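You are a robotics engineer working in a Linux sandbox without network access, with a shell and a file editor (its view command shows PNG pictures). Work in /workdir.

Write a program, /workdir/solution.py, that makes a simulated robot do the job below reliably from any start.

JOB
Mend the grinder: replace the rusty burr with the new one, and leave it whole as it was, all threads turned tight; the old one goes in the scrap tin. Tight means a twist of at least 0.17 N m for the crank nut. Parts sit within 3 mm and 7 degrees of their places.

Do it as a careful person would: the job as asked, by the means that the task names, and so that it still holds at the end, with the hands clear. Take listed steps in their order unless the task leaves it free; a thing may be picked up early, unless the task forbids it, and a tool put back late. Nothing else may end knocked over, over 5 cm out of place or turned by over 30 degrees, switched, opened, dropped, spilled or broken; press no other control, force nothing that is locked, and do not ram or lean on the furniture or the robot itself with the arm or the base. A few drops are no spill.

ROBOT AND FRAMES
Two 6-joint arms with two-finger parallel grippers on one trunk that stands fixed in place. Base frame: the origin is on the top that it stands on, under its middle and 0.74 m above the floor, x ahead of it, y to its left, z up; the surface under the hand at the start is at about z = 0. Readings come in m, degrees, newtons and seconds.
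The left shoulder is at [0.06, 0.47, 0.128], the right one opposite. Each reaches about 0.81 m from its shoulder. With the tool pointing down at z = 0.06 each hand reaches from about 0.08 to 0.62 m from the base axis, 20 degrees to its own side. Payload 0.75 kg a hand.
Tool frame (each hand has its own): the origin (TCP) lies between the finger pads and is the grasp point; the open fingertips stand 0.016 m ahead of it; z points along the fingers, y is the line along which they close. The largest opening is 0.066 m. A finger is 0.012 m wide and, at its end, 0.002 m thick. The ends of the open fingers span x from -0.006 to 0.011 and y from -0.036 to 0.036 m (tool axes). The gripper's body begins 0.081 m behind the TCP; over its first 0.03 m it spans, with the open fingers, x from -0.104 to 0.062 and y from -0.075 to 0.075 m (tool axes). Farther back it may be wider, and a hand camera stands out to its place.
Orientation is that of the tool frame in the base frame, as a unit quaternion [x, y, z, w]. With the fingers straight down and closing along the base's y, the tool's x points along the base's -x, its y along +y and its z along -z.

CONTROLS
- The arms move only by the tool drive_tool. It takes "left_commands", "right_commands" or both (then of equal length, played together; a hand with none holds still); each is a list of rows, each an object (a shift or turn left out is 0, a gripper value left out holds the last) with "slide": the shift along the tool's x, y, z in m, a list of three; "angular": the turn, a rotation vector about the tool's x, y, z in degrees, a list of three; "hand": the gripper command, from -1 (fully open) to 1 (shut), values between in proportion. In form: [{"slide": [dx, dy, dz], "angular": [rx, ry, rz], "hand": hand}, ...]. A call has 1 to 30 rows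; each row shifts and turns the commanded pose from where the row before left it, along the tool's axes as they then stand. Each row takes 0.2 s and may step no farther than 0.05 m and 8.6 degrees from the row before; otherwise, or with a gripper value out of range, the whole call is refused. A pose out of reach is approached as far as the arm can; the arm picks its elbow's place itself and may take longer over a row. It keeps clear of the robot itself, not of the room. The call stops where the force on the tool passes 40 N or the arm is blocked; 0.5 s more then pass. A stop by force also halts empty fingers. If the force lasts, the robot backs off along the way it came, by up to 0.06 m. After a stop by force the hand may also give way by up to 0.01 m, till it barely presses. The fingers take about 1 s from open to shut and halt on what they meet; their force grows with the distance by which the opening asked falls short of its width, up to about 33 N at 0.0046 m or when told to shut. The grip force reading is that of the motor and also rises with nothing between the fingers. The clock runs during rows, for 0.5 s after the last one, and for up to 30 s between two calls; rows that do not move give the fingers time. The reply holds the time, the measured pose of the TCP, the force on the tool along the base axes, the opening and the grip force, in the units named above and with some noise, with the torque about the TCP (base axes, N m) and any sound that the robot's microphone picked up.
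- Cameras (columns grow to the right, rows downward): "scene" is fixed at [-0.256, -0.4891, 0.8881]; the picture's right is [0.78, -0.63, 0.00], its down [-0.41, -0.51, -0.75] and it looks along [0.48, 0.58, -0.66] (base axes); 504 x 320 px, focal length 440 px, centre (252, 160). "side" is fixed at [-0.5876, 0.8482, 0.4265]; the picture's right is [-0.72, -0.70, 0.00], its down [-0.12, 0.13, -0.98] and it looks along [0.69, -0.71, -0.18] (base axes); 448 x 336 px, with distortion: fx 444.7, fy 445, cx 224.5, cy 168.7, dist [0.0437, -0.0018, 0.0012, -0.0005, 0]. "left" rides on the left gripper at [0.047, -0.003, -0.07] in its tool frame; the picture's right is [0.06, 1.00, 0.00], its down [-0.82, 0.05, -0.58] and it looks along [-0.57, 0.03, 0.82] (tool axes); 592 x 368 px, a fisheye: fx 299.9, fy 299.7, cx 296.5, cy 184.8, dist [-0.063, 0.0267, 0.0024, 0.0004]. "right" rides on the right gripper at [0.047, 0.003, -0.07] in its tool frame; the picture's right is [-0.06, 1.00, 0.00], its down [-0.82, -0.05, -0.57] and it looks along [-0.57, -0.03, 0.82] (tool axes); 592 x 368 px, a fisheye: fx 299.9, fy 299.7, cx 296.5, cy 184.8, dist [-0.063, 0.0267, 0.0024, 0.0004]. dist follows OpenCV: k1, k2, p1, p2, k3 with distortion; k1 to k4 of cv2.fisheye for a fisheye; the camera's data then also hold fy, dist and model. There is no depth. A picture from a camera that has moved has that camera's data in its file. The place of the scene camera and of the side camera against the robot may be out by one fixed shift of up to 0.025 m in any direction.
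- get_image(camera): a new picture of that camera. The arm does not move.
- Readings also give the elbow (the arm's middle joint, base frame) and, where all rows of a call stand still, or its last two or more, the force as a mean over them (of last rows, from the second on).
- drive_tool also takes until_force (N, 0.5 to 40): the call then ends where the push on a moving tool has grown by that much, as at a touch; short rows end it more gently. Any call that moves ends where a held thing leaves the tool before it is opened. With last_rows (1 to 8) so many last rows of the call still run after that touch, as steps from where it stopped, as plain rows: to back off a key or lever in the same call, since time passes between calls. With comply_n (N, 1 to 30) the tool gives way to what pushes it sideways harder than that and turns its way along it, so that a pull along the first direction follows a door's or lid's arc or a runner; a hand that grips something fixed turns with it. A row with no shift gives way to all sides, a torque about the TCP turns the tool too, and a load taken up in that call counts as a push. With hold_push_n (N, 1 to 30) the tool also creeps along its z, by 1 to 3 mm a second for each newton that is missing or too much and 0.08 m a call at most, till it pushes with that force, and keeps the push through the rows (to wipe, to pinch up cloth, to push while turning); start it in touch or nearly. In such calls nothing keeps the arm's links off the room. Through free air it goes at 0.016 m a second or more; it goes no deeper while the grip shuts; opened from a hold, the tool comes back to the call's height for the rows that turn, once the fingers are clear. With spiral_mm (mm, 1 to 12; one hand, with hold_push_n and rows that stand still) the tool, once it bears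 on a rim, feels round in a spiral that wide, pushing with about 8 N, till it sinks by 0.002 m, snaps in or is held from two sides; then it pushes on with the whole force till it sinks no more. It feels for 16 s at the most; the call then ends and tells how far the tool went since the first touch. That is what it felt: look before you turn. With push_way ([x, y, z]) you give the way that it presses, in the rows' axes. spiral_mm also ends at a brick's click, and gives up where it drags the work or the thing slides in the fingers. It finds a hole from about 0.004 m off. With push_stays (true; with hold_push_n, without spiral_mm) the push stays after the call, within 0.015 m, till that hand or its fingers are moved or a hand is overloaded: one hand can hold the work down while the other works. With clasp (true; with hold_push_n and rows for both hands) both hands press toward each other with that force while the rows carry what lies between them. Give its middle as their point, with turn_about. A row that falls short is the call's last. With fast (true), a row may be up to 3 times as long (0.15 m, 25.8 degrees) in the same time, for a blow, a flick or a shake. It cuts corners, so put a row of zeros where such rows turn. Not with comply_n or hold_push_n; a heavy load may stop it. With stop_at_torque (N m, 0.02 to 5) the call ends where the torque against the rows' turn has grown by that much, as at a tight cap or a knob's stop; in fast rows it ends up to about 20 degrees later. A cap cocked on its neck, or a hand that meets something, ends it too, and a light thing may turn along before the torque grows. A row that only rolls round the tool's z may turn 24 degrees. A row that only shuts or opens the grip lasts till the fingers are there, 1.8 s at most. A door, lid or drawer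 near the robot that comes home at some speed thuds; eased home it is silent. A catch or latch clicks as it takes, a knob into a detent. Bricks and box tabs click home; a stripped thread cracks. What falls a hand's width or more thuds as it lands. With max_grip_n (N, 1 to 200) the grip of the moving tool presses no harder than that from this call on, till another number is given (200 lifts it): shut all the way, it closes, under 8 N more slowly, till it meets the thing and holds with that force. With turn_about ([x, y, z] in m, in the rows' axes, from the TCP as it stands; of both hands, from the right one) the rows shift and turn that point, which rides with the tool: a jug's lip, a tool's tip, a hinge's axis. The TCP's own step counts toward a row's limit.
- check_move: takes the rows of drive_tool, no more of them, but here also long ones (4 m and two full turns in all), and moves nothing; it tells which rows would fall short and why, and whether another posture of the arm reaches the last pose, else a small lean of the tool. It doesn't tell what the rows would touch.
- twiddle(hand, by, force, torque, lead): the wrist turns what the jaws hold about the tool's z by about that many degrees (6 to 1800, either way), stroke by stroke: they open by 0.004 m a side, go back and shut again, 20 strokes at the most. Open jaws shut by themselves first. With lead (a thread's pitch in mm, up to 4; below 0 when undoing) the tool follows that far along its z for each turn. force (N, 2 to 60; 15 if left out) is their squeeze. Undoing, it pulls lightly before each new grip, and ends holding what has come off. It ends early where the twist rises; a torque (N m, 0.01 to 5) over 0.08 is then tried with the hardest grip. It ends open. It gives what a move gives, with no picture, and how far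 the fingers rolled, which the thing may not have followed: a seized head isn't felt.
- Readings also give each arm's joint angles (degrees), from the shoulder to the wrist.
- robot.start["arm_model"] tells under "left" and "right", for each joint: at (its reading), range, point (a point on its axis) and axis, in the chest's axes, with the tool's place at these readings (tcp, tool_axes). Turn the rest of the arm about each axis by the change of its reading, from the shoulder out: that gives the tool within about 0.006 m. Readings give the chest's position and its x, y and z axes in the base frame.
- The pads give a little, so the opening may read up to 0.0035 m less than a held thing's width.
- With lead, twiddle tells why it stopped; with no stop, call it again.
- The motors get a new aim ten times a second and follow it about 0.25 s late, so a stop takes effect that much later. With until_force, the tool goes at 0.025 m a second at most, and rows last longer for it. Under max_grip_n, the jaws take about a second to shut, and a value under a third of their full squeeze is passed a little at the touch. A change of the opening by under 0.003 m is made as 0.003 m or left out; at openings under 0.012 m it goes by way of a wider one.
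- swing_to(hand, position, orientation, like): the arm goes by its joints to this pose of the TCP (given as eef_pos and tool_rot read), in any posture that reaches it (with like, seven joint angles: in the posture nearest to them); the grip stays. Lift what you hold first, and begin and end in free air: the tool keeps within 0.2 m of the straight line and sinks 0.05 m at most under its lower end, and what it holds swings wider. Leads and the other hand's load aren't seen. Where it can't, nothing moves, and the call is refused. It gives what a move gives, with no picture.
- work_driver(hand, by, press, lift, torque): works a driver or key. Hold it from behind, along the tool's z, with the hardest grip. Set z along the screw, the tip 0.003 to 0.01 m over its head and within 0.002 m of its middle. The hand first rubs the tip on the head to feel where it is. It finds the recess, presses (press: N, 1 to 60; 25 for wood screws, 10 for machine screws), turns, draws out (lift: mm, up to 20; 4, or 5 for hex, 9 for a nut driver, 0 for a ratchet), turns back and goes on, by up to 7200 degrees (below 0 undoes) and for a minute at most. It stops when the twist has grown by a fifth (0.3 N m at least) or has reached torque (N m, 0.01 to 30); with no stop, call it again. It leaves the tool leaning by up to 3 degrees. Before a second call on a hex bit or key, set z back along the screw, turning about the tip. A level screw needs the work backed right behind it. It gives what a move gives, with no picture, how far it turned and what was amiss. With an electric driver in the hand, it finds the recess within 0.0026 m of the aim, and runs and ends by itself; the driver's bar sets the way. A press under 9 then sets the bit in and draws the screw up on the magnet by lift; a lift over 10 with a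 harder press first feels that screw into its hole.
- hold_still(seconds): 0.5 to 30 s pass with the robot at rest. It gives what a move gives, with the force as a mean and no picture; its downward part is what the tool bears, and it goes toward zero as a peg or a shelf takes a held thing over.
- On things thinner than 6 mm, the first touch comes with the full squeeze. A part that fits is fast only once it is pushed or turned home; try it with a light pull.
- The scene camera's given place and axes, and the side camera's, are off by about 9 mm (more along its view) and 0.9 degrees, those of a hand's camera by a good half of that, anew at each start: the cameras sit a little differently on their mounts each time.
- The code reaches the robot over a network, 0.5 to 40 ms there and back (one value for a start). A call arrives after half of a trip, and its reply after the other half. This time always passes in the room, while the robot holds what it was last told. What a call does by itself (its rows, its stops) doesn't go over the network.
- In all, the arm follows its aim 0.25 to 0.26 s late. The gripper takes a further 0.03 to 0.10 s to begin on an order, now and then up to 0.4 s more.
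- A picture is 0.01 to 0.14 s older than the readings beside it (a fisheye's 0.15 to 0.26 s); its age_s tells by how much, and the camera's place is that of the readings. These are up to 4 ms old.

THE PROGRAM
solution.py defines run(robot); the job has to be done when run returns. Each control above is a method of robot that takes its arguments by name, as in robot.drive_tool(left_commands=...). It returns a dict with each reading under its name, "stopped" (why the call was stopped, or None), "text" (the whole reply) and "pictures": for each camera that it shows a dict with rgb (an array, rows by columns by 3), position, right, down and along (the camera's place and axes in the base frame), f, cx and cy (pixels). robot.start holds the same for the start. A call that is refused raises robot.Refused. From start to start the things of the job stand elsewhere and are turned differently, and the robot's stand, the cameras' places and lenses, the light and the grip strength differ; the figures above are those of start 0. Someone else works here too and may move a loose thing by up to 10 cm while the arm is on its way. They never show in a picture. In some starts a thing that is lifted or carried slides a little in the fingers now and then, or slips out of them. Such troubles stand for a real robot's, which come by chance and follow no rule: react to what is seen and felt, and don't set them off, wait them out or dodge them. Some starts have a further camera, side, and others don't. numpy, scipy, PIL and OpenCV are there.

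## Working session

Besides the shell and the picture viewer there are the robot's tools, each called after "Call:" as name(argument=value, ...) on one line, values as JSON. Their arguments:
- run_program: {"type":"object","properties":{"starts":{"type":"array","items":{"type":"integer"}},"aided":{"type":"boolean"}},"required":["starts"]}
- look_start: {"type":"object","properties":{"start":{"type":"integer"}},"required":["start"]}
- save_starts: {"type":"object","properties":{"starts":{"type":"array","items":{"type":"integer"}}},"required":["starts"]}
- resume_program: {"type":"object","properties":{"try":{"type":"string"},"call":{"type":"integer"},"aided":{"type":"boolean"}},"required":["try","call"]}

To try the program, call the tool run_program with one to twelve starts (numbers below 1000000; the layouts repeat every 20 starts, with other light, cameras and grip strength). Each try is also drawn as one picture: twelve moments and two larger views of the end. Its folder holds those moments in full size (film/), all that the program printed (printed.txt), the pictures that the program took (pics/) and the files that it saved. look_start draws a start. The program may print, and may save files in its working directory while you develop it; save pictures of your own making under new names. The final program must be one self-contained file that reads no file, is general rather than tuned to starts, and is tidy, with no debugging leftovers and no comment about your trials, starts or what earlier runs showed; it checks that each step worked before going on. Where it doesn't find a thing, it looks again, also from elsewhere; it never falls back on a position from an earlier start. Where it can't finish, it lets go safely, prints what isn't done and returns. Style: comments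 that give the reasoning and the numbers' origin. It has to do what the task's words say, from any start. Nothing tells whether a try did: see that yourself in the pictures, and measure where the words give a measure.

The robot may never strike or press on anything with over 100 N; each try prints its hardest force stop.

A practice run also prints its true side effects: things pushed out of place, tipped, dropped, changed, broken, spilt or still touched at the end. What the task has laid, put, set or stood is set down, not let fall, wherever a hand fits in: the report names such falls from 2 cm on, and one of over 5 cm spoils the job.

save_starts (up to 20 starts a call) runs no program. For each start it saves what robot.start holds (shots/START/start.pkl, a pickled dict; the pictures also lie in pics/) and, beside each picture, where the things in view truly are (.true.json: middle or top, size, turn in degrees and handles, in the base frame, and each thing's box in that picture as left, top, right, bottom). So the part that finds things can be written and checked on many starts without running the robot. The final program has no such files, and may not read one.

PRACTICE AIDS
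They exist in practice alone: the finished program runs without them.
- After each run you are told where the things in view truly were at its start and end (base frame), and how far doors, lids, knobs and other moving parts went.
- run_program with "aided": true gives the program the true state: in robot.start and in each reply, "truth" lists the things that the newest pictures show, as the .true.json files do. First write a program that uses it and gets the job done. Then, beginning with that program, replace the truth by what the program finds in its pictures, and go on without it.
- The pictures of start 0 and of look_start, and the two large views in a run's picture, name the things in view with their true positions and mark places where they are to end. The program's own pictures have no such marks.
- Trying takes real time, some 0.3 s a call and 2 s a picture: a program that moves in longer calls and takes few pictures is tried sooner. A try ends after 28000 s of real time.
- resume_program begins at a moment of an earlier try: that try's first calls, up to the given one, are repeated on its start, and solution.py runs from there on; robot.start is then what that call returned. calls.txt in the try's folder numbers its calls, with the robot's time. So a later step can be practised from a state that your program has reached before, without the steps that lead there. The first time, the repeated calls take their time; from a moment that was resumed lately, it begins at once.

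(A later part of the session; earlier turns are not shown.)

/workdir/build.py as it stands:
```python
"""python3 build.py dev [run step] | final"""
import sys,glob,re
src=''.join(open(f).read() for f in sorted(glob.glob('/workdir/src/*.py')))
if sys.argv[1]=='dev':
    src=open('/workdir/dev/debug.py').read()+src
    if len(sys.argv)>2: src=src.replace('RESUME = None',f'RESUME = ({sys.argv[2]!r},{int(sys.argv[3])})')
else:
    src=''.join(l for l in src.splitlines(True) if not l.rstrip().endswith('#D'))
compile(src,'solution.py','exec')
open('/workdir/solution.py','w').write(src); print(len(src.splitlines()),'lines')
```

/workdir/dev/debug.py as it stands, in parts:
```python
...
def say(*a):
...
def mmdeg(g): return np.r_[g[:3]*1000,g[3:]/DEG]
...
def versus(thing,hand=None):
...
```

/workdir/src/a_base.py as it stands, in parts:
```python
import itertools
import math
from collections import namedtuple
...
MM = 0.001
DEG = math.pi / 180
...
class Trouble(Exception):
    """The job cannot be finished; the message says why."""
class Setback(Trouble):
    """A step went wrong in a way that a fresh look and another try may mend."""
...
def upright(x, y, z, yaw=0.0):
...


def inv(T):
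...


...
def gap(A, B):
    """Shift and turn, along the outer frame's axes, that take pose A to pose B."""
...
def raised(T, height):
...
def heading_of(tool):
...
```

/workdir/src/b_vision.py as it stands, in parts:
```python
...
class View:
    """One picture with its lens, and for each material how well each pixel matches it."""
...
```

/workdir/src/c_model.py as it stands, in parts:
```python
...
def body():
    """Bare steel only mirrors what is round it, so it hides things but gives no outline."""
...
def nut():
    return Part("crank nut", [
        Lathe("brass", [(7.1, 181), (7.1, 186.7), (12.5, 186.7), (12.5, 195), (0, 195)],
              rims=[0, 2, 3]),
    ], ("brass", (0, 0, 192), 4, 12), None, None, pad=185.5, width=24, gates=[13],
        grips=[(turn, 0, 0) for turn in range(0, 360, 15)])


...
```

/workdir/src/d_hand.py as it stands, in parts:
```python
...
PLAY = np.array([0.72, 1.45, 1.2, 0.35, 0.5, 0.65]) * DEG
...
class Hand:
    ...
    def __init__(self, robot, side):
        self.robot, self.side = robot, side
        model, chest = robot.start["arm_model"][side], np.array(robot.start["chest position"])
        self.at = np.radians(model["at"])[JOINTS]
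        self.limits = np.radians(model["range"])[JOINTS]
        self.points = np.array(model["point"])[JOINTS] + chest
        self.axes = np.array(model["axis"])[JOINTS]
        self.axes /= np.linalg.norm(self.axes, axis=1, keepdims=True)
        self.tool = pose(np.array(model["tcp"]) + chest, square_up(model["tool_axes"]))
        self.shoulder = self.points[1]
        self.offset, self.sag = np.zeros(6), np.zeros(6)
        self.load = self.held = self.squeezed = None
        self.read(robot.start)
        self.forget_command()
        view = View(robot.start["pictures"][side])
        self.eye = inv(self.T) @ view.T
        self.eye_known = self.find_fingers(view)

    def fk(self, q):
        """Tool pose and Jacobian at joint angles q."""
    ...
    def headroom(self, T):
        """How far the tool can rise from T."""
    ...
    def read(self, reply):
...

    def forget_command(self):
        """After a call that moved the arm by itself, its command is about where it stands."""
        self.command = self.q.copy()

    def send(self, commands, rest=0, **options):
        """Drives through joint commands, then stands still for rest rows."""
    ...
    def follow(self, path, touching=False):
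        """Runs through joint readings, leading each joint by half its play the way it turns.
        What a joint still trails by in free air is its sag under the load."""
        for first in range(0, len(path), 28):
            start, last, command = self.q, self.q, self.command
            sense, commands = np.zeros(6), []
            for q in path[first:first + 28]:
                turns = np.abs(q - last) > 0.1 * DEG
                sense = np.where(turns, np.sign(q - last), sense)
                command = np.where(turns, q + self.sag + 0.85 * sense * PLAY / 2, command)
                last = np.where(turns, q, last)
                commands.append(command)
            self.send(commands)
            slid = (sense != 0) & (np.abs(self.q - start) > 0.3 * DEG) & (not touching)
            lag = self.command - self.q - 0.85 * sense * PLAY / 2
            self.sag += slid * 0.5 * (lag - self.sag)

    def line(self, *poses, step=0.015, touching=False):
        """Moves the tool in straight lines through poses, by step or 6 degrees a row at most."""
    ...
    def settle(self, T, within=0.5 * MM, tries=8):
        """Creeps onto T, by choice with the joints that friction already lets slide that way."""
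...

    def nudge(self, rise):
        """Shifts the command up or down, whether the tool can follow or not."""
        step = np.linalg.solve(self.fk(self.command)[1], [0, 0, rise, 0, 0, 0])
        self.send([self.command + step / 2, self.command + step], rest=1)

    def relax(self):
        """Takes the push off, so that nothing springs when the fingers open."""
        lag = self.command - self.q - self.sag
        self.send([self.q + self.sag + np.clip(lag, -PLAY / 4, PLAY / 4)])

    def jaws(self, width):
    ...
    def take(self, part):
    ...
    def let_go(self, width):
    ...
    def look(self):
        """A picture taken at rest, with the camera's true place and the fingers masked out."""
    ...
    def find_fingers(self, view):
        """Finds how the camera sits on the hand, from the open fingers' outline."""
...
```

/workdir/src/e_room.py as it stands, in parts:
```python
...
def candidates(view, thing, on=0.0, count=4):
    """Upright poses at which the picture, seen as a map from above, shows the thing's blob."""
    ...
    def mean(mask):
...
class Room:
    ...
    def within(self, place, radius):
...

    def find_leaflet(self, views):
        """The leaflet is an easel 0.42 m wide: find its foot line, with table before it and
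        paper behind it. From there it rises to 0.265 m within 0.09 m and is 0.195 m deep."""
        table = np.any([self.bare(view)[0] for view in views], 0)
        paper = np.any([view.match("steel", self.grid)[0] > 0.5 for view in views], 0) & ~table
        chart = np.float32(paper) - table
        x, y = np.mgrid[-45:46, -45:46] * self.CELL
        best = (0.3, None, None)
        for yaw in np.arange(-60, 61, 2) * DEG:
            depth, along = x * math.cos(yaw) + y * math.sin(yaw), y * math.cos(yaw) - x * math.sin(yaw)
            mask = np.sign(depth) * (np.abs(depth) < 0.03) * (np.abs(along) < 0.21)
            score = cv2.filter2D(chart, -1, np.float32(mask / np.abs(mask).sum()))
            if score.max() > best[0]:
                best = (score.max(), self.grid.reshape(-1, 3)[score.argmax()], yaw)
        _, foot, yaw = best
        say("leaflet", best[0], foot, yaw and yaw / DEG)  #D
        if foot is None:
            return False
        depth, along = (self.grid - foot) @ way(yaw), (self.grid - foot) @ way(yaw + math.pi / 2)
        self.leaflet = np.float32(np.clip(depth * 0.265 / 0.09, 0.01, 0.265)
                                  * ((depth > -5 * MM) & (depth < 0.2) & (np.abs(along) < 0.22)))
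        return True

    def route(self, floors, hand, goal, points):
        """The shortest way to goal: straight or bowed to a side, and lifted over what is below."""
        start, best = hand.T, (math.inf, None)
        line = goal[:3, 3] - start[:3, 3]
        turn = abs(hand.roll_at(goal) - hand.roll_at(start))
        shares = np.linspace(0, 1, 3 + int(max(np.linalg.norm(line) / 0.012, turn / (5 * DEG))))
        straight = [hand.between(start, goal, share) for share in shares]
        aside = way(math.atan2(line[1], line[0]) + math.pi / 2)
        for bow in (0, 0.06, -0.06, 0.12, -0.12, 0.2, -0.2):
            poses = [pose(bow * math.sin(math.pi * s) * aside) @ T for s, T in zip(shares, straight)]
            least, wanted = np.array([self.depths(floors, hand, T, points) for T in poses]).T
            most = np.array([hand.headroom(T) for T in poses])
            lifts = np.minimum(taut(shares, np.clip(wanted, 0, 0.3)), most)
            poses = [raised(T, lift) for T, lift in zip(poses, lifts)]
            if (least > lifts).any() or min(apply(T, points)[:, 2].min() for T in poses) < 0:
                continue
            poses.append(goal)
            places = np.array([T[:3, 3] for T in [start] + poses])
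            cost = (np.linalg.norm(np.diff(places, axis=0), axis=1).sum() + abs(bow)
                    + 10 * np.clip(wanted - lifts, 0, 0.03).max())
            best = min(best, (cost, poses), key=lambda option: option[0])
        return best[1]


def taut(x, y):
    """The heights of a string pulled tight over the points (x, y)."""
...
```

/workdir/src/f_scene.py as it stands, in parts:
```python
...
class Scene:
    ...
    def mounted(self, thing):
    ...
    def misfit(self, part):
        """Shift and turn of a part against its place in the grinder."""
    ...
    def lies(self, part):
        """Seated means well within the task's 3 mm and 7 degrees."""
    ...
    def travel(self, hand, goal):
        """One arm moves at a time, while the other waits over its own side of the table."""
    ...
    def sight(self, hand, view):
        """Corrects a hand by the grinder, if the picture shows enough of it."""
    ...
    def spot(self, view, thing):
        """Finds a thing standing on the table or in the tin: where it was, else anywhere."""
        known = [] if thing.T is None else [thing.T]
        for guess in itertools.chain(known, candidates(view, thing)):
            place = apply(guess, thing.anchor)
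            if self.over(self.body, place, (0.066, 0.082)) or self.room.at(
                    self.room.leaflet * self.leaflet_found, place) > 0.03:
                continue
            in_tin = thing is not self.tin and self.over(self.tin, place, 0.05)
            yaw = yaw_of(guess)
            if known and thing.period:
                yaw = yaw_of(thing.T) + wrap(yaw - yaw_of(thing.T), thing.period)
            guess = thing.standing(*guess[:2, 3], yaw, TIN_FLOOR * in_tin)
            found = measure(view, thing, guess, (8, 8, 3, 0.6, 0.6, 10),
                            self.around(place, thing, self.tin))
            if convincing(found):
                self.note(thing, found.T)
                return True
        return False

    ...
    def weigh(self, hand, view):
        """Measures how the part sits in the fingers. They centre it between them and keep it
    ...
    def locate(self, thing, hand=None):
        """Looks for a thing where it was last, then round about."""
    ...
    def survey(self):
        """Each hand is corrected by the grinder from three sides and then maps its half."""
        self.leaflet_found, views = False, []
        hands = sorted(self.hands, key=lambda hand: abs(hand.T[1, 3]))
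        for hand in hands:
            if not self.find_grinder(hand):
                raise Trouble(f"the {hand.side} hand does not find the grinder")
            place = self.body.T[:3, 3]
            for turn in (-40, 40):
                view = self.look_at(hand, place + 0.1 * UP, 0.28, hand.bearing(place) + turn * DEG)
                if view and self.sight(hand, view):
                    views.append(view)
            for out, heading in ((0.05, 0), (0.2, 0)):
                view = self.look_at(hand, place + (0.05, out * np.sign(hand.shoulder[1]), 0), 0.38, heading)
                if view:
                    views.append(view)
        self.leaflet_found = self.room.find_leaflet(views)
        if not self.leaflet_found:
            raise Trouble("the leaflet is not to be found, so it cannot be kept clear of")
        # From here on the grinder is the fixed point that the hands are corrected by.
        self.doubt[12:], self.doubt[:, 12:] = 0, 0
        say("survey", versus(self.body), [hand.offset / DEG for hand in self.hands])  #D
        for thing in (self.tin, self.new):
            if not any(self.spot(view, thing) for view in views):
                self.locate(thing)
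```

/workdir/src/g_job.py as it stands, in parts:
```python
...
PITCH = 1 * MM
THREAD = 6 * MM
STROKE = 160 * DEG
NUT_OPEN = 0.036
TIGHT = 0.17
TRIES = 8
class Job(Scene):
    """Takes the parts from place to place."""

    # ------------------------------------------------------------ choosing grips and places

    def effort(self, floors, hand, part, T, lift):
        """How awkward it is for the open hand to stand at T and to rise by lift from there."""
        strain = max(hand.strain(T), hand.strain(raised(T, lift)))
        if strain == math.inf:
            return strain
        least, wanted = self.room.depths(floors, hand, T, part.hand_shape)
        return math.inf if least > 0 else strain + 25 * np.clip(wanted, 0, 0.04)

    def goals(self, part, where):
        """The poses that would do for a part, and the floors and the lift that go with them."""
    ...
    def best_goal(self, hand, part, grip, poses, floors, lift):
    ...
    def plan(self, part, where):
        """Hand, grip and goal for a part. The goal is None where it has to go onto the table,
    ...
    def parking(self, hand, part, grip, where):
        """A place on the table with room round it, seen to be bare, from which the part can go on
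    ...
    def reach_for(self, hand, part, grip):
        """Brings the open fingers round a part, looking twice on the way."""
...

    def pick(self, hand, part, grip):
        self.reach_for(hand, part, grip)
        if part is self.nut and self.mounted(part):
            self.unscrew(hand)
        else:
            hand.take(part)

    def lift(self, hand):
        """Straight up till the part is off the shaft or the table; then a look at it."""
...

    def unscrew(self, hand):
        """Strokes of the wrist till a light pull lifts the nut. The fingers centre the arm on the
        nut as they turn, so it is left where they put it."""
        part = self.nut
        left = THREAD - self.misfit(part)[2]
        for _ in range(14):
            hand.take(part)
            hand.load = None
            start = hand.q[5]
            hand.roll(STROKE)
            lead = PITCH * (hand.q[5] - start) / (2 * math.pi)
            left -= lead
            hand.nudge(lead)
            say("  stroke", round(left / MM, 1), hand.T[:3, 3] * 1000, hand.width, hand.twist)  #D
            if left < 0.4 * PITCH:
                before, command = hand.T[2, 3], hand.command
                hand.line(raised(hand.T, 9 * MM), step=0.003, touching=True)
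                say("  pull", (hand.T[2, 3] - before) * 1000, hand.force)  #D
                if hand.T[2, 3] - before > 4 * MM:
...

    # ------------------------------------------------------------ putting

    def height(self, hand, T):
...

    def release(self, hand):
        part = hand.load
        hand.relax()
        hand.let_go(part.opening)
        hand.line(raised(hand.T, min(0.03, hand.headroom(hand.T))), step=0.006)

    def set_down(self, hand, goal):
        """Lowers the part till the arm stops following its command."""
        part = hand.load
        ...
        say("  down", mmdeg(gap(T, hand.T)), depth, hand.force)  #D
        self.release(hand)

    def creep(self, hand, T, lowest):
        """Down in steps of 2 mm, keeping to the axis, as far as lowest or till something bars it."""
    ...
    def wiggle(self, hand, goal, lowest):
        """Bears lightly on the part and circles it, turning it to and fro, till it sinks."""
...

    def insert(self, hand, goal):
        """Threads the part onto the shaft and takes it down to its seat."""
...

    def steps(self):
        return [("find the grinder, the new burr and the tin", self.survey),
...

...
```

```bash
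cd /workdir && python3 - <<'EOF'
import re
def sub(path, old, new, count=1):
    s=open(path).read(); assert old in s, (path, old); open(path,'w').write(s.replace(old,new,count))
D='src/d_hand.py'
sub(D,'''        self.read(robot.start)
        self.forget_command()
        view = View(robot.start["pictures"][side])
        self.eye = inv(self.T) @ view.T
        self.eye_known = self.find_fingers(view)
''','''        self.read(robot.start)
        view = View(robot.start["pictures"][side])
        self.eye = inv(self.T) @ view.T
        self.eye_known = self.find_fingers(view)
        self.reset_command()
''')
sub(D,'''    def forget_command(self):
        """After a call that moved the arm by itself, its command is about where it stands."""
        self.command = self.q.copy()
''','''    def reset_command(self):
        """Rows count from the commanded pose, which no reading tells. A swing of no length sets
        it to where the arm stands; where that is refused, it is near there anyway."""
        self.command, T = self.q.copy(), self.fk(self.q)[0]
        with contextlib.suppress(self.robot.Refused):
            self.read(self.robot.swing_to(
                hand=self.side, position=T[:3, 3].tolist(),
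                orientation=Rotation.from_matrix(T[:3, :3]).as_quat().tolist(),
                like=np.insert(self.q / DEG, 2, 0).tolist()))
''')
sub(D,'self.forget_command()','self.reset_command()')
sub(D,'''    def nudge(self, rise):
        """Shifts the command up or down, whether the tool can follow or not."""
        step = np.linalg.solve(self.fk(self.command)[1], [0, 0, rise, 0, 0, 0])
        self.send([self.command + step / 2, self.command + step], rest=1)

''','')
sub(D,'''        lag = self.command - self.q - self.sag
        self.send([self.q + self.sag + np.clip(lag, -PLAY / 4, PLAY / 4)])
''','''        self.send([self.q + self.sag])
''')
sub(D,'''            self.send(commands)
            slid =''','''            self.send(commands, rest=1)
            slid =''')
sub('src/a_base.py','import itertools\n','import contextlib\nimport itertools\n')

E='src/e_room.py'
sub(E,'def find_leaflet(self, views):','def find_leaflet(self, views, near):')
sub(E,'''            score = cv2.filter2D(chart, -1, np.float32(mask / np.abs(mask).sum()))
''','''            score = cv2.filter2D(chart, -1, np.float32(mask / np.abs(mask).sum()),
                                 borderType=cv2.BORDER_CONSTANT) * self.within(near, 0.33)
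''')
sub(E,'''            lifts = np.minimum(taut(shares, np.clip(wanted, 0, 0.3)), most)
''','''            lifts = taut(shares, np.clip(wanted, 0, 0.3))
            if hand.load:
                level = np.array([T[2, 3] for T in poses])
                lifts = np.maximum.accumulate((level + lifts)[::-1])[::-1] - level
            lifts = np.minimum(lifts, most)
''')
sub(E,'''        """The shortest way to goal: straight or bowed to a side, and lifted over what is below."""''',
'''        """The shortest way to goal: straight or bowed to a side, and lifted over what is below.
        A load is raised before it goes across, so that it is never swung toward a thing."""''')
F='src/f_scene.py'
sub(F,'self.room.find_leaflet(views)','self.room.find_leaflet(views, self.body.T[:3, 3])')
sub(F,'''        for guess in itertools.chain(known, candidates(view, thing)):''','''        for guess in itertools.chain(known, candidates(view, thing)):''')

G='src/g_job.py'
s=open(G).read()
a=s.index('    def unscrew(self, hand):'); b=s.index('    # ------------------------------------------------------------ putting')
s=s[:a]+s[b:]
a=s.index('    def insert(self, hand, goal):'); b=s.index('    def steps(self):')
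s=s[:a]+'''    def lower(self, hand, T, height):
        if self.height(hand, T) > height + 2 * MM:
            hand.settle(raised(T, self.height(hand, T)), within=1.5 * MM, tries=3)
            hand.line(raised(T, height), step=0.005)

    def insert(self, hand, goal):
        """Threads the part onto the shaft and takes it down as far as it goes without turning."""
        part, T = hand.load, goal @ inv(hand.held)
        hover = raised(T, part.clear + 8 * MM)
        self.travel(hand, raised(hover, min(0, hand.headroom(hover))))
        self.lower(hand, T, part.gates[0] + 7 * MM)
        view = hand.look()
        self.sight(hand, view)
        if not self.weigh(hand, view):
            raise Setback(f"the {part.name} is not to be made out in the fingers")
        T = goal @ inv(hand.held)
        hand.settle(raised(T, part.gates[0] + 4 * MM), within=0.35 * MM)
        say("  over gate", mmdeg(gap(T, hand.T)), versus(part, hand))  #D
        for gate in part.gates:
            self.lower(hand, T, gate + 5 * MM)
            self.creep(hand, T, gate - 5 * MM)
            if self.height(hand, T) > gate - 3 * MM and not self.wiggle(hand, goal, gate - 3 * MM):
                raise Setback(f"the {part.name} does not go on")
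        seat = THREAD if part is self.nut else 0
        self.creep(hand, T, seat - 4 * MM)
        if self.height(hand, T) > seat + 3 * MM and not self.wiggle(hand, goal, seat + 2 * MM):
            raise Setback(f"the {part.name} does not go home")
        say("  home", mmdeg(gap(T, hand.T)), versus(part, hand))  #D

    # ------------------------------------------------------------ the nut

    def new_bite(self, hand, roll, left):
        """Opens, rolls the wrist back and shuts again on the nut, which stands left above its
        seat. The fingers have centred the arm on it, so only the height is corrected."""
        hand.relax()
        hand.let_go(NUT_OPEN)
        hand.roll(roll)
        for _ in range(2):
            T = hand.T
            hand.settle(raised(T, self.nut.grips[0][0][2, 3] + left - T[2, 3]))
            hand.relax()
            hand.jaws(0)
            say("  bite at", round(left / MM, 1), hand.T[:3, 3] * 1000, hand.width)  #D
            if abs(hand.width - self.nut.width) < 1.6 * MM:
                return
            hand.jaws(NUT_OPEN)
            left += 2 * MM
        raise Setback("the fingers do not find the nut on the shaft")

    def stroke(self, hand, to, **options):
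        """Turns the nut; tells how far that raised it, and whether the twist ended the stroke."""
        start = hand.q[5]
        stopped = hand.roll(to, **options)
        say("  stroke", round(start / DEG), round(hand.q[5] / DEG), hand.twist, hand.width)  #D
        return PITCH * (hand.q[5] - start) / (2 * math.pi), stopped

    def unscrew(self, hand):
        """Strokes of the wrist till a light pull lifts the nut."""
        part, self.tight = self.nut, False
        left, roll = max(0, self.misfit(part)[2]), hand.command[5]
        part.seen = False
        for _ in range(14):
            self.new_bite(hand, roll, min(left, THREAD))
            left += self.stroke(hand, STROKE)[0]
            if left > THREAD:
                before = hand.T[2, 3]
                hand.line(raised(hand.T, 9 * MM), step=0.003, touching=True)
                say("  pull", (hand.T[2, 3] - before) * 1000, hand.force)  #D
                if hand.T[2, 3] - before > 4 * MM:
                    part.T = hand.T @ inv(part.grips[0][0])
                    return hand.take(part)
            roll = -STROKE
        raise Setback("the nut does not come off")

    def screw_on(self, hand, left):
        """Strokes till the twist rises, then the last few degrees by feel."""
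        idle, self.nut.seen = [], False
        for _ in range(14):
            rise, stopped = self.stroke(hand, -STROKE, step=8 * DEG, stop_at_torque=0.1)
            left = max(0, left + rise)
            if not stopped:
                idle.append(hand.twist)
            elif left < 2 * PITCH and self.tighten(hand, np.median(idle or [0.13])):
                self.tight = True
                return self.release(hand, self.nut)
            self.new_bite(hand, STROKE, left)
        raise Setback("the nut does not come tight")

    def tighten(self, hand, idle):
        """Small steps from rest, till the twist beyond the wrist's idle friction is safely over
        TIGHT. Each bite is short, since the fingers walk off a nut that no longer turns."""
        for bite in range(4):
            self.new_bite(hand, (8 - 8 * bite) * DEG, 0)
            twists = []
            for _ in range(9):
                hand.roll(hand.command[5] - 2 * DEG)
                twists.append(hand.twist - idle)
                if len(twists) > 1 and np.mean(twists[-2:]) > 1.3 * TIGHT:
                    say("  tight", idle, np.array(twists), hand.width)  #D
                    return True
            say("  not tight", idle, np.array(twists), hand.width)  #D
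        return False

    # ------------------------------------------------------------ the steps

    def done(self, part, where):
        return self.lies(part) == where and (self.tight or part is not self.nut or where != "seat")

    def bring(self, part, where):
        """Takes a part to the "table", the "tin" or its "seat", and sees that it is there."""
        hand = None
        for _ in range(TRIES):
            try:
                if not (hand and hand.load):
                    if not part.seen:
                        self.locate(part, hand)
                    if self.done(part, where):
                        return
                    hand, grip, goal = self.plan(part, where)
                    spare = self.parking(hand, part, grip, where) if goal is None else None
                    self.reach_for(hand, part, grip)
                    if part is not self.nut or not self.mounted(part):
                        hand.take(part)
                    elif where == "seat" and self.misfit(part)[2] < THREAD - PITCH:
                        left = max(0, self.misfit(part)[2])
                        self.new_bite(hand, STROKE, left)
                        self.screw_on(hand, left)
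                        continue
                    else:
                        self.unscrew(hand)
                self.lift(hand)
                if spare is None:
                    cost, goal = self.best_goal(hand, part, inv(hand.held), *self.goals(part, where))
                    if cost == math.inf:
                        spare = self.parking(hand, part, inv(hand.held), where)
                if spare is not None:
                    turn = heading_of(spare @ grip) - heading_of(spare @ inv(hand.held))
                    self.set_down(hand, spare @ upright(0, 0, 0, 0 if part.period else turn))
                elif where == "tin":
                    self.set_down(hand, goal)
                else:
                    self.insert(hand, goal)
                    if part is self.nut:
                        self.screw_on(hand, THREAD)
                    else:
                        self.release(hand, part)
            except Setback as setback:
                print(f"Trying again: {setback}.")
                say("SETBACK", setback)  #D
                if hand and not hand.load:
                    self.release(hand, part)
        raise Trouble(f"the {part.name} could not be brought to the {where}")

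'''+s[b:]
s=s.replace('''    def pick(self, hand, part, grip):
        self.reach_for(hand, part, grip)
        if part is self.nut and self.mounted(part):
            self.unscrew(hand)
        else:
            hand.take(part)

''','')
s=s.replace('''    def release(self, hand):
        part = hand.load
        hand.relax()
        hand.let_go(part.opening)
''','''    def release(self, hand, part):
        hand.relax()
        hand.let_go(max(hand.width, part.opening))
''').replace("        self.release(hand)\n","        self.release(hand, part)\n")
s=s.replace('''    """Takes the parts from place to place."""
''','''    """Takes the parts from place to place."""

    tight = False
''')
open(G,'w').write(s)
sub('src/c_model.py','pad=185.5, width=24,','pad=185.5, width=23.8,')
EOF
python3 build.py dev
```

```text
1753 lines
```

Call:
run_program(starts=[1,7,12], aided=true)

```text
start 1: the program crashed; ended at 277 s after 183 calls; force stops 0; side effects: none; picture: runs/018_start1/film.png
truly, at the start (base frame, m): new burr middle [0.094, 0.205, 0.011], turned 87.0 degrees; grinder hopper middle [0.245, 0.1, 0.138], turned -90.0 degrees; grinder crank middle [0.245, 0.058, 0.189], turned -90.0 degrees; crank nut middle [0.245, 0.1, 0.188], turned -90.0 degrees; rusty burr middle [0.245, 0.1, 0.108], turned -90.0 degrees; scrap tin top [0.185, -0.201, 0.004], turned -82.0 degrees; grinder drawer middle [0.227, 0.1, 0.028], slid to 0.0 (shut 0.0, open 0.065); leaflet middle [0.522, 0.113, 0.133], turned -80.0 degrees; scrap tin middle [0.185, -0.201, 0.013], turned -82.0 degrees
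truly, at the end (base frame, m): new burr middle [0.094, 0.205, 0.011], turned 87.0 degrees; grinder hopper middle [0.17, -0.061, 0.031], turned -49.0 degrees; grinder crank middle [0.321, 0.381, 0.02], turned 6.0 degrees; crank nut middle [0.297, 0.277, 0.007], turned 1.0 degrees; rusty burr middle [0.245, 0.1, 0.108], turned -90.0 degrees; scrap tin top [0.185, -0.201, 0.004], turned -82.0 degrees; grinder drawer middle [0.227, 0.1, 0.028], slid to 0.0 (shut 0.0, open 0.065); scrap tin middle [0.185, -0.201, 0.013], turned -82.0 degrees; leaflet middle [0.522, 0.113, 0.133], turned -80.0 degrees
truly, parts that move: grinder drawer slides from 0 (shut) to 65 (open) mm: 0 at the start, 0 to 0 on the way, 0 at the end
Stopped: row 1 steps farther than a row can; nothing moved. Not done: put the rusty burr in the tin; seat the new burr; put the hopper back; put the crank back; screw the crank nut tight.
Traceback (most recent call last):
  File "solution.py", line 1752, in run
    job.leave()
    ~~~~~~~~~^^
  File "solution.py", line 1735, in leave
    self.rest(hand)
    ~~~~~~~~~^^^^^^
  File "solution.py", line 1122, in rest
    self.go(hand, pose(place, downward(0)))
    ~~~~~~~^^^^^^^^^^^^^^^^^^^^^^^^^^^^^^^^
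  File "solution.py", line 1117, in go
    hand.line(*route, step=0.015 if hand.load else 0.027)
    ~~~~~~~~~^^^^^^^^^^^^^^^^^^^^^^^^^^^^^^^^^^^^^^^^^^^^
  File "solution.py", line 794, in line
    self.follow(path, touching)
    ~~~~~~~~~~~^^^^^^^^^^^^^^^^
  File "solution.py", line 776, in follow
    self.send(commands, rest=1)
    ~~~~~~~~~^^^^^^^^^^^^^^^^^^
  File "solution.py", line 749, in send
    reply = self.read(self.robot.drive_tool(**{self.side + "_commands": rows + [{}] * rest},
                      ~~~~~~~~~~~~~~~~~~~~~^^^^^^^^^^^^^^^^^^^^^^^^^^^^^^^^^^^^^^^^^^^^^^^^^
  File "solution.py", line 18, in f
    r=getattr(s.robot,n)(**k); s.n+=1
Refused: row 2 steps farther than a row can; nothing moved

start 7: the program ran to its end; ended at 403 s after 289 calls; force stops 1, the hardest at 60 N; side effects: none; picture: runs/018_start7/film.png
truly, at the start (base frame, m): new burr middle [0.385, 0.011, 0.011], turned -174.0 degrees; grinder hopper middle [0.245, -0.05, 0.138], turned -90.0 degrees; grinder crank middle [0.245, -0.092, 0.189], turned -90.0 degrees; crank nut middle [0.245, -0.05, 0.188], turned -90.0 degrees; rusty burr middle [0.245, -0.05, 0.108], turned -90.0 degrees; scrap tin top [0.388, -0.254, 0.004], turned -89.0 degrees; scrap tin middle [0.388, -0.254, 0.013], turned -89.0 degrees; grinder drawer middle [0.227, -0.05, 0.028], slid to 0.0 (shut 0.0, open 0.065)
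truly, at the end (base frame, m): new burr middle [0.385, 0.011, 0.011], turned -174.0 degrees; grinder hopper middle [0.245, -0.05, 0.138], turned -90.0 degrees; grinder crank middle [0.244, -0.092, 0.189], turned -91.0 degrees; crank nut middle [0.245, -0.05, 0.188], turned -135.0 degrees; rusty burr middle [0.245, -0.05, 0.108], turned -90.0 degrees; scrap tin top [0.388, -0.254, 0.004], turned -89.0 degrees; scrap tin middle [0.388, -0.254, 0.013], turned -89.0 degrees
truly, parts that move: grinder drawer slides from 0 (shut) to 65 (open) mm: 0 at the start, 0 to 0 on the way, 0 at the end
Trying again: the right arm stopped in row 7 (right hand): the held thing left the tool; the commanded pose is now the measured one.
Trying again: the right arm stopped in row 7 (right hand): the held thing left the tool; the commanded pose is now the measured one.
Trying again: the right arm stopped in row 7 (right hand): the held thing left the tool; the commanded pose is now the measured one.
Trying again: the right arm stopped in row 7 (right hand): the held thing left the tool; the commanded pose is now the measured one.
Trying again: the right arm stopped in row 7 (right hand): the held thing left the tool; the commanded pose is now the measured one.
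Trying again: the right arm stopped in row 10 (right hand): the force on the tool passed its limit at 60 N (the readings are from after the stop); the commanded pose is now the measured one.
Trying again: the right arm stopped in row 7 (right hand): the held thing left the tool; the commanded pose is now the measured one.
Trying again: the right arm stopped in row 5 (right hand): the held thing left the tool; the commanded pose is now the measured one.
Stopped: the crank nut could not be brought to the table. Not done: take the crank nut off; take the crank off; take the hopper off; put the rusty burr in the tin; seat the new burr; put the hopper back; put the crank back; screw the crank nut tight.

start 12: the program ran to its end; ended at 379 s after 295 calls; force stops 4, the hardest at 66 N; side effects: none; picture: runs/018_start12/film.png
truly, at the start (base frame, m): new burr middle [0.205, 0.163, 0.011], turned -80.0 degrees; grinder hopper middle [0.295, 0.0, 0.138], turned -90.0 degrees; grinder crank middle [0.295, -0.042, 0.189], turned -90.0 degrees; crank nut middle [0.295, 0.0, 0.188], turned -90.0 degrees; rusty burr middle [0.295, 0.0, 0.108], turned -90.0 degrees; scrap tin top [0.24, -0.174, 0.004], turned -77.0 degrees; grinder drawer middle [0.277, 0.0, 0.028], slid to 0.0 (shut 0.0, open 0.065); scrap tin middle [0.24, -0.174, 0.013], turned -77.0 degrees
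truly, at the end (base frame, m): new burr middle [0.205, 0.163, 0.011], turned -80.0 degrees; grinder hopper middle [0.295, 0.0, 0.138], turned -90.0 degrees; grinder crank middle [0.294, -0.042, 0.189], turned -91.0 degrees; crank nut middle [0.295, 0.0, 0.188], turned -133.0 degrees; rusty burr middle [0.295, 0.0, 0.108], turned -90.0 degrees; scrap tin top [0.24, -0.174, 0.004], turned -77.0 degrees; scrap tin middle [0.24, -0.174, 0.013], turned -77.0 degrees
truly, parts that move: grinder drawer slides from 0 (shut) to 65 (open) mm: 0 at the start, 0 to 0 on the way, 0 at the end
Trying again: the right arm stopped in row 5 (right hand): the held thing left the tool; the commanded pose is now the measured one.
Trying again: the right arm stopped in row 11 (right hand): the force on the tool passed its limit at 66 N (the readings are from after the stop); the commanded pose is now the measured one.
Trying again: the right arm stopped in row 6 (right hand): the held thing left the tool; the commanded pose is now the measured one.
Trying again: the right arm stopped in row 10 (right hand): the force on the tool passed its limit at 54 N (the readings are from after the stop); the commanded pose is now the measured one.
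Trying again: the right arm stopped in row 6 (right hand): the held thing left the tool; the commanded pose is now the measured one.
Trying again: the right arm stopped in row 10 (right hand): the force on the tool passed its limit at 49 N (the readings are from after the stop); the commanded pose is now the measured one.
Trying again: the right arm stopped in row 9 (right hand): the force on the tool passed its limit at 64 N (the readings are from after the stop); the commanded pose is now the measured one.
Trying again: the right arm stopped in row 10 (right hand): the held thing left the tool; the commanded pose is now the measured one.
Stopped: the crank nut could not be brought to the table. Not done: take the crank nut off; take the crank off; take the hopper off; put the rusty burr in the tin; seat the new burr; put the hopper back; put the crank back; screw the crank nut tight.
```

```bash
cd /workdir && grep -v creep runs/018_start1/out.txt | cut -c1-220 | tail -72; echo; head -50 runs/018_start7/out.txt | cut -c1-220
```

```text
[0 p0 0s] fingers left 0.9920634920634921 [-0.19  2.01 -0.88 -0.16 -0.02 -0.41]
[1 p0 1s] fingers right 1.0 [ 3.77  2.58 -3.19 -0.3   0.09 -0.04]
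[2 p0 2s] ===== find the grinder, the new burr and the tin
[2 p0 2s] checkpoint 0 call 2
[5 p1 6s]   calibrate left [-4.49 -0.55 -2.05  0.33 -2.66  0.  ] 0.91 343
[8 p2 12s]   calibrate left [ 4.11  1.25  0.22 -0.14 -1.23  0.44] 0.9 249
[11 p3 18s]   calibrate left [-5.03 -2.88 -1.54 -0.38  1.09  0.1 ] 0.81 214
[21 p6 36s]   calibrate right [15.86 -2.63 -2.3  -1.21 -0.13  4.58] 0.8 313
[24 p7 40s]   calibrate right [ 0.35  0.12 -1.08  0.2   0.08  0.11] 0.95 226
[27 p8 43s]   calibrate right [-0.12  0.2  -0.33  0.19 -0.13 -0.02] 0.94 232
[33 p10 51s] leaflet 0.6232465 [0.44 0.1  0.  ] 14.0
[33 p10 51s] survey at [236.  102.3  97. ] yaw 0.9 tilt 0.0 | truth@33 [245. 100. 138.] yaw 0.0 tilt 0 [array([-1.86, -1.46,  1.36,  2.58,  1.42,  0.3 ]), array([ 0.94,  0.02, -0.22, -0.01, -0.85,  3.37])]
[33 p10 51s]   note scrap tin at [ 159.  -214.    10.1] yaw 95.7 tilt 0.0 | truth@33 [ 185. -201.   13.] yaw 8.0 tilt 0
[33 p10 51s]   note new burr at [ 81.4 201.6   8.1] yaw 175.4 tilt 0.0 | truth@33 [ 94. 205.  11.] yaw 177.0 tilt 0
[33 p10 51s] ===== take the crank nut off
[33 p10 51s] checkpoint 1 call 33
[33 p10 51s] plan crank nut table left 3.0 turn -60 lean 0 park
[37 p11 60s]   note new burr at [ 87.5 206.8   6.1] yaw 178.5 tilt 0.0 | truth@37 [ 94. 205.  11.] yaw 177.0 tilt 0
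[37 p11 60s] parking crank nut [0.29 0.28] 20
[41 p12 64s]   calibrate left [0.33 2.01 1.19 0.4  0.32 0.  ] 0.96 321
[44 p13 68s]   calibrate left [-0.23  0.31  0.29  0.16 -0.12 -0.1 ] 0.95 269
[47 p13 71s]   at grip [-0.51  0.36  0.18 -0.23 -0.18  0.25]
[52 p13 75s]   bite at 0.0 [240.64 103.01 199.56] 0.0238
[53 p13 78s]   stroke 5 160 -0.11 0.0238
[58 p13 85s]   bite at 0.4 [240.02 102.98 200.22] 0.0234
[59 p13 89s]   stroke -159 160 -0.12 0.0234
[64 p13 97s]   bite at 1.3 [240.31 102.94 201.29] 0.0238
[65 p13 101s]   stroke -160 160 -0.15 0.0238
[70 p13 108s]   bite at 2.2 [239.42 103.78 202.36] 0.0238
[71 p13 112s]   stroke -159 160 -0.11 0.0238
[76 p13 120s]   bite at 3.1 [239.23 103.84 203.68] 0.0234
[77 p13 124s]   stroke -159 160 -0.11 0.0234
[82 p13 132s]   bite at 4.0 [239.81 103.57 204.49] 0.0238
[83 p13 136s]   stroke -159 160 -0.11 0.0238
[88 p13 143s]   bite at 4.9 [240.1  103.28 205.64] 0.0234
[89 p13 147s]   stroke -159 160 -0.1 0.0234
[98 p13 158s]   bite at 5.8 [239.71 103.53 205.04] 0.0234
[99 p13 162s]   stroke -160 160 -0.08 0.0234
[100 p13 164s]   pull 9.326894819398717 [-1.   5.6 -3.4]
[104 p14 166s]   weigh crank nut [ 1.83  0.11  0.01  0.04  0.78 -0.07] 1.0 40
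[108 p15 176s]   weigh crank nut [-0.09 -0.09  0.13 -0.   -0.33  0.03] 0.92 37
[111 p15 181s]   down [ 0.74 -0.7  -1.37 -0.12 -0.31  0.26] 6 [-1.7  1.6 19.8]
[117 p16 187s]   note crank nut at [291.  279.5   3.5] yaw -39.3 tilt 0.0 | truth@117 [297. 277.   7.] yaw 91.0 tilt 0
[117 p16 187s] ===== take the crank off
[117 p16 187s] checkpoint 2 call 117
[117 p16 187s] plan crank table left 3.01 turn -90 lean 12 park
[120 p17 191s]   note new burr at [ 91.1 210.3  10.3] yaw 178.5 tilt 0.0 | truth@120 [ 94. 205.  11.] yaw 177.0 tilt 0
[120 p17 191s] parking crank [0.27 0.38] 97
[124 p18 197s]   calibrate left [ 1.33 -0.06 -0.58  0.35 -0.73  0.05] 0.98 376
[127 p19 200s]   calibrate left [-0.02  0.57  0.06  0.06 -0.48  0.63] 0.94 171
[130 p19 203s]   at grip [-0.06 -0.01 -0.51 -0.07 -0.13  0.08]
[135 p20 208s]   weigh crank [-1.24 -0.41  1.49 -0.23  1.15 -1.04] 0.92 239
[139 p21 217s]   weigh crank [ 0.14 -0.05 -0.42  0.02  0.24 -0.03] 0.95 245
[142 p21 221s]   down [ 0.42 -0.92 -2.93 -0.04 -0.16 -0.26] 6 [-6.   4.  17.4]
[148 p22 228s]   note crank at [312.3 382.1  17.6] yaw 96.8 tilt 0.0 | truth@148 [321. 381.  20.] yaw 96.0 tilt 0
[148 p22 228s] ===== take the hopper off
[148 p22 228s] checkpoint 3 call 148
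[148 p22 228s] plan hopper table left 3.01 turn -90 lean 12 park
[151 p23 233s] parking hopper [ 0.17 -0.06] 42
[155 p24 240s]   calibrate left [ 0.25 -0.5  -0.07  0.08 -0.29  0.01] 0.97 377
[158 p25 243s]   calibrate left [ 0.23  0.3   0.35 -0.29 -0.36  0.84] 0.97 179
[161 p25 247s]   at grip [-0.02 -0.52 -0.63 -0.01  0.12  0.1 ]
[166 p26 253s]   weigh hopper [ 0.22 -0.48 -0.11 -0.09 -0.26 -0.33] 0.85 186
[170 p27 261s]   weigh hopper [-0.01 -0.02 -0.01  0.01  0.02  0.2 ] 0.86 190
[173 p27 265s]   down [ 0.62 -1.32  2.29 -0.33 -0.26 -0.06] 3 [-0.6  0.1  7.3]
[179 p28 273s]   note hopper at [169.  -61.1  32.3] yaw 42.6 tilt 0.0 | truth@179 [170. -61.  31.] yaw 41.0 tilt 0
[179 p28 273s] ===== put the rusty burr in the tin
[179 p28 273s] checkpoint 4 call 179
[179 p28 273s] plan rusty burr tin right 1.23 turn 75 lean 24 direct
[181 p28 277s] STOPPED row 1 steps farther than a row can; nothing moved

[0 p0 0s] fingers left 1.0 [ 4.99  0.62 -4.84 -0.19  0.06 -0.02]
[1 p0 1s] fingers right 0.9920634920634921 [-5.37  1.9   0.38 -0.02  0.12  0.02]
[2 p0 2s] ===== find the grinder, the new burr and the tin
[2 p0 2s] checkpoint 0 call 2
[5 p1 8s]   calibrate right [-0.6   3.76 -3.1  -2.22 -0.36 -0.  ] 0.87 284
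[8 p2 13s]   calibrate right [-0.98  0.71 -1.48 -0.18  0.67 -0.04] 0.92 243
[11 p3 20s]   calibrate right [ 3.65  0.96 -1.73 -0.05 -0.81 -0.25] 0.82 192
[21 p6 40s]   calibrate left [-0.63  5.7  -6.24  1.72  0.76  0.72] 0.84 332
[24 p7 46s]   calibrate left [ 1.   -1.39 -0.54 -0.21 -0.64  0.68] 0.88 291
[27 p8 52s]   calibrate left [-1.07  1.59 -1.49  0.33 -0.02  0.08] 0.86 247
[33 p10 60s] leaflet 0.87176937 [0.52 0.06 0.  ] -4.0
[33 p10 60s] survey at [244.5 -49.   97. ] yaw -0.2 tilt 0.0 | truth@33 [245. -50. 138.] yaw 0.0 tilt 0 [array([-0.47, -0.5 ,  0.06,  0.34, -1.17, -1.54]), array([-0.33, -0.66,  0.46,  1.32, -1.6 ,  0.48])]
[33 p10 60s]   note scrap tin at [ 392.4 -252.9   12.6] yaw 90.7 tilt 0.0 | truth@33 [ 388. -254.   13.] yaw 1.0 tilt 0
[33 p10 60s]   note new burr at [389.9  15.4  10.7] yaw 96.0 tilt 0.0 | truth@33 [385.  11.  11.] yaw -84.0 tilt 0
[33 p10 60s] ===== take the crank nut off
[33 p10 60s] checkpoint 1 call 33
[33 p10 60s] plan crank nut table right 3.01 turn 60 lean 0 park
[37 p11 73s]   note new burr at [392.1  14.3  11.2] yaw 96.0 tilt 0.0 | truth@37 [385.  11.  11.] yaw -84.0 tilt 0
[37 p11 73s] parking crank nut [ 0.13 -0.2 ] 46
[41 p12 78s]   calibrate right [-1.84 -0.83  2.02 -0.28  0.34 -0.08] 0.96 266
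[44 p13 81s]   calibrate right [-0.08 -0.16  0.11 -0.22  0.15  0.39] 0.9 228
[48 p13 85s]   at grip [ 0.08 -0.41 -0.03 -0.39 -0.15  0.28]
[53 p13 90s]   bite at 0.0 [248.8  -50.37 199.83] 0.0238
[54 p13 92s]   stopped: stopped in row 7 (right hand): the held thing left the tool; the commanded pose is now the measured one
[55 p13 93s] SETBACK the right arm stopped in row 7 (right hand): the held thing left the tool; the commanded pose is now the measured one
[62 p14 105s]   calibrate right [ 0.31  0.23  0.23 -0.18  0.05 -0.1 ] 0.95 247
[62 p14 105s]   mounted crank nut [-0.28 -0.27  0.19  0.06  0.27  0.  ] 0.86 at [249.7 -49.6 188.2] yaw -0.2 tilt 0.3 | truth@62 [245. -50. 188.] yaw -21.0 tilt 0
[62 p14 105s] plan crank nut table right 3.01 turn 60 lean 0 park
[65 p15 110s] parking crank nut [ 0.13 -0.2 ] 46
[69 p16 116s]   calibrate right [-0.    0.03 -0.13 -0.17  0.08 -0.26] 0.94 274
[72 p17 119s]   calibrate right [-0.1  -0.23 -0.1  -0.03 -0.04  0.23] 0.88 223
[74 p17 122s]   at grip [ 0.39 -0.11  0.22 -0.15  0.05 -0.2 ]
[79 p17 126s]   bite at 0.2 [249.02 -49.92 199.54] 0.0234
[80 p17 129s]   stopped: stopped in row 7 (right hand): the held thing left the tool; the commanded pose is now the measured one
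[81 p17 130s] SETBACK the right arm stopped in row 7 (right hand): the held thing left the tool; the commanded pose is now the measured one
[87 p18 141s]   calibrate right [ 0.16 -0.1   0.11 -0.1   0.11  0.06] 0.96 249
[87 p18 141s]   mounted crank nut [-0.37 -0.5   0.15 -0.17  0.1   0.  ] 0.92 at [249.6 -49.8 188.2] yaw -0.2 tilt 0.2 | truth@87 [245. -50. 188.] yaw -32.0 tilt 0
[87 p18 141s] plan crank nut table right 3.01 turn 60 lean 0 park
[90 p19 146s] parking crank nut [ 0.13 -0.2 ] 46
[94 p20 152s]   calibrate right [-0.28  0.17 -0.03 -0.07  0.08 -0.2 ] 0.96 281
[97 p21 155s]   calibrate right [ 0.26  0.   -0.2   0.11 -0.31 -0.01] 0.89 227
[100 p21 158s]   at grip [ 0.58 -0.25  0.28 -0.31  0.14 -0.37]
[105 p21 163s]   bite at 0.1 [249.7 -49.1 200. ] 0.0238
[106 p21 165s]   stopped: stopped in row 7 (right hand): the held thing left the tool; the commanded pose is now the measured one
[107 p21 166s] SETBACK the right arm stopped in row 7 (right hand): the held thing left the tool; the commanded pose is now the measured one
[114 p22 179s]   calibrate right [ 0.18  0.23 -0.1  -0.06 -0.08 -0.17] 0.94 247
[114 p22 179s]   mounted crank nut [-0.29 -0.53  0.22 -0.27  0.03  0.  ] 0.86 at [249.7 -49.8 188.2] yaw -0.2 tilt 0.3 | truth@114 [245. -50. 188.] yaw -43.0 tilt 0
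[114 p22 179s] plan crank nut table right 3.01 turn 60 lean 0 park
[117 p23 184s] parking crank nut [ 0.13 -0.2 ] 46
[121 p24 190s]   calibrate right [-0.21 -0.15  0.04 -0.03  0.2  -0.15] 0.97 285
```

```bash
cd /workdir && head -48 runs/018_start12/out.txt | cut -c1-220
```

```text
[0 p0 0s] fingers left 0.9920634920634921 [-7.86 -1.26  5.63  0.23  0.12 -0.51]
[1 p0 1s] fingers right 0.9603174603174603 [ 7.32  1.14 -0.18 -0.12  0.07  0.19]
[2 p0 2s] ===== find the grinder, the new burr and the tin
[2 p0 2s] checkpoint 0 call 2
[5 p1 7s]   calibrate right [ 1.94 -5.19  5.86  3.06  1.15  0.  ] 0.79 293
[8 p2 12s]   calibrate right [ 2.93 -0.27  0.56 -0.58 -0.46 -0.19] 0.87 208
[11 p3 19s]   calibrate right [ 1.78  1.14  0.22  0.34 -0.72 -0.78] 0.87 207
[21 p6 38s]   calibrate left [ 9.19 11.48 -5.22  1.05  0.29  3.2 ] 0.8 359
[24 p7 45s]   calibrate left [ 2.11 -1.64 -0.84 -0.07 -0.44  0.55] 0.84 230
[27 p8 51s]   calibrate left [-1.91  1.08 -1.14  0.17 -0.08  0.13] 0.81 201
[33 p10 58s] leaflet 0.91351885 [0.47 0.14 0.  ] -10.0
[33 p10 58s] survey at [287.4  -3.4  97. ] yaw -0.5 tilt 0.0 | truth@33 [295.   0. 138.] yaw 0.0 tilt 0 [array([ 0.25, -0.03, -0.71,  0.8 , -0.21, -3.01]), array([ 0.08,  0.21, -0.07, -2.28,  2.24,  1.93])]
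[33 p10 58s]   note scrap tin at [ 236.4 -177.3   14.7] yaw 103.6 tilt 0.0 | truth@33 [ 240. -174.   13.] yaw 13.0 tilt 0
[33 p10 58s]   note new burr at [202.8 161.1  10.2] yaw 8.6 tilt 0.0 | truth@33 [205. 163.  11.] yaw 10.0 tilt 0
[33 p10 58s] ===== take the crank nut off
[33 p10 58s] checkpoint 1 call 33
[33 p10 58s] plan crank nut table right 3.84 turn 60 lean 0 park
[37 p11 68s]   note new burr at [202.4 160.1  10.8] yaw 8.6 tilt 0.0 | truth@37 [205. 163.  11.] yaw 10.0 tilt 0
[37 p11 68s] parking crank nut [ 0.39 -0.18] -49
[41 p12 73s]   calibrate right [-1.36 -1.55 -0.11 -0.46  0.57  0.15] 0.97 286
[44 p13 75s]   calibrate right [ 0.35 -0.07  0.21 -0.29  0.24  0.31] 0.93 269
[47 p13 78s]   at grip [-0.25  0.35  0.56 -0.38  0.45 -0.15]
[59 p13 88s]   bite at 0.0 [292.9   -2.88 200.44] 0.0238
[60 p13 91s]   stroke 2 159 0.4 0.0236
[65 p13 98s]   bite at 0.4 [295.28  -1.42 200.31] 0.0232
[66 p13 100s]   stopped: stopped in row 5 (right hand): the held thing left the tool; the commanded pose is now the measured one
[67 p13 101s] SETBACK the right arm stopped in row 5 (right hand): the held thing left the tool; the commanded pose is now the measured one
[73 p14 110s]   calibrate right [-0.09 -0.2   0.14 -0.25  0.14  0.04] 0.95 273
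[73 p14 110s]   mounted crank nut [-0.32 -0.28  0.17 -0.3   0.07  0.  ] 0.85 at [292.6  -4.  188.2] yaw -0.5 tilt 0.3 | truth@73 [295.   0. 188.] yaw -42.0 tilt 0
[73 p14 110s] plan crank nut table right 3.87 turn 60 lean 0 park
[76 p15 115s]   note new burr at [205.1 159.8  10.9] yaw 8.6 tilt 0.0 | truth@76 [205. 163.  11.] yaw 10.0 tilt 0
[76 p15 115s] parking crank nut [ 0.39 -0.18] -49
[80 p16 120s]   calibrate right [-0.25 -0.14  0.06 -0.13  0.26 -0.06] 0.95 293
[83 p17 123s]   calibrate right [ 0.    0.29  0.34 -0.28  0.05  0.12] 0.96 271
[86 p17 126s]   at grip [-0.06  0.68  0.3  -0.11  0.29 -0.07]
[91 p17 130s]   bite at 0.2 [292.83  -2.83 200.07] 0.0234
[92 p17 133s]   stroke 2 159 0.23 0.0212
[95 p17 137s]   stopped: stopped in row 11 (right hand): the force on the tool passed its limit at 66 N (the readings are from after th
[96 p17 138s] SETBACK the right arm stopped in row 11 (right hand): the force on the tool passed its limit at 66 N (the readings are from after the stop); the commanded pose is now the measured one
[102 p18 144s]   calibrate right [ 0.67  0.3  -0.15  0.07 -0.37  0.11] 0.95 277
[102 p18 144s]   mounted crank nut [-0.31  0.02 -0.63 -0.08  0.21  0.  ] 0.85 at [292.6  -3.8 187.4] yaw -0.5 tilt 0.2 | truth@102 [295.   0. 188.] yaw -42.0 tilt 0
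[102 p18 144s] plan crank nut table right 3.86 turn 60 lean 0 park
[105 p19 148s]   note new burr at [205.2 159.5  11.1] yaw 8.6 tilt 0.0 | truth@105 [205. 163.  11.] yaw 10.0 tilt 0
[105 p19 148s] parking crank nut [ 0.39 -0.18] -49
[109 p20 154s]   calibrate right [-0.63 -0.64 -0.46 -0.26  0.31 -0.13] 0.97 297
[112 p21 156s]   calibrate right [ 0.14  0.21  0.55 -0.2   0.07  0.03] 0.95 267
[116 p21 160s]   at grip [-0.25 -0.64  0.17 -0.21  0.01 -0.11]
[121 p21 165s]   bite at 0.0 [291.99  -4.37 194.89] 0.0232
```

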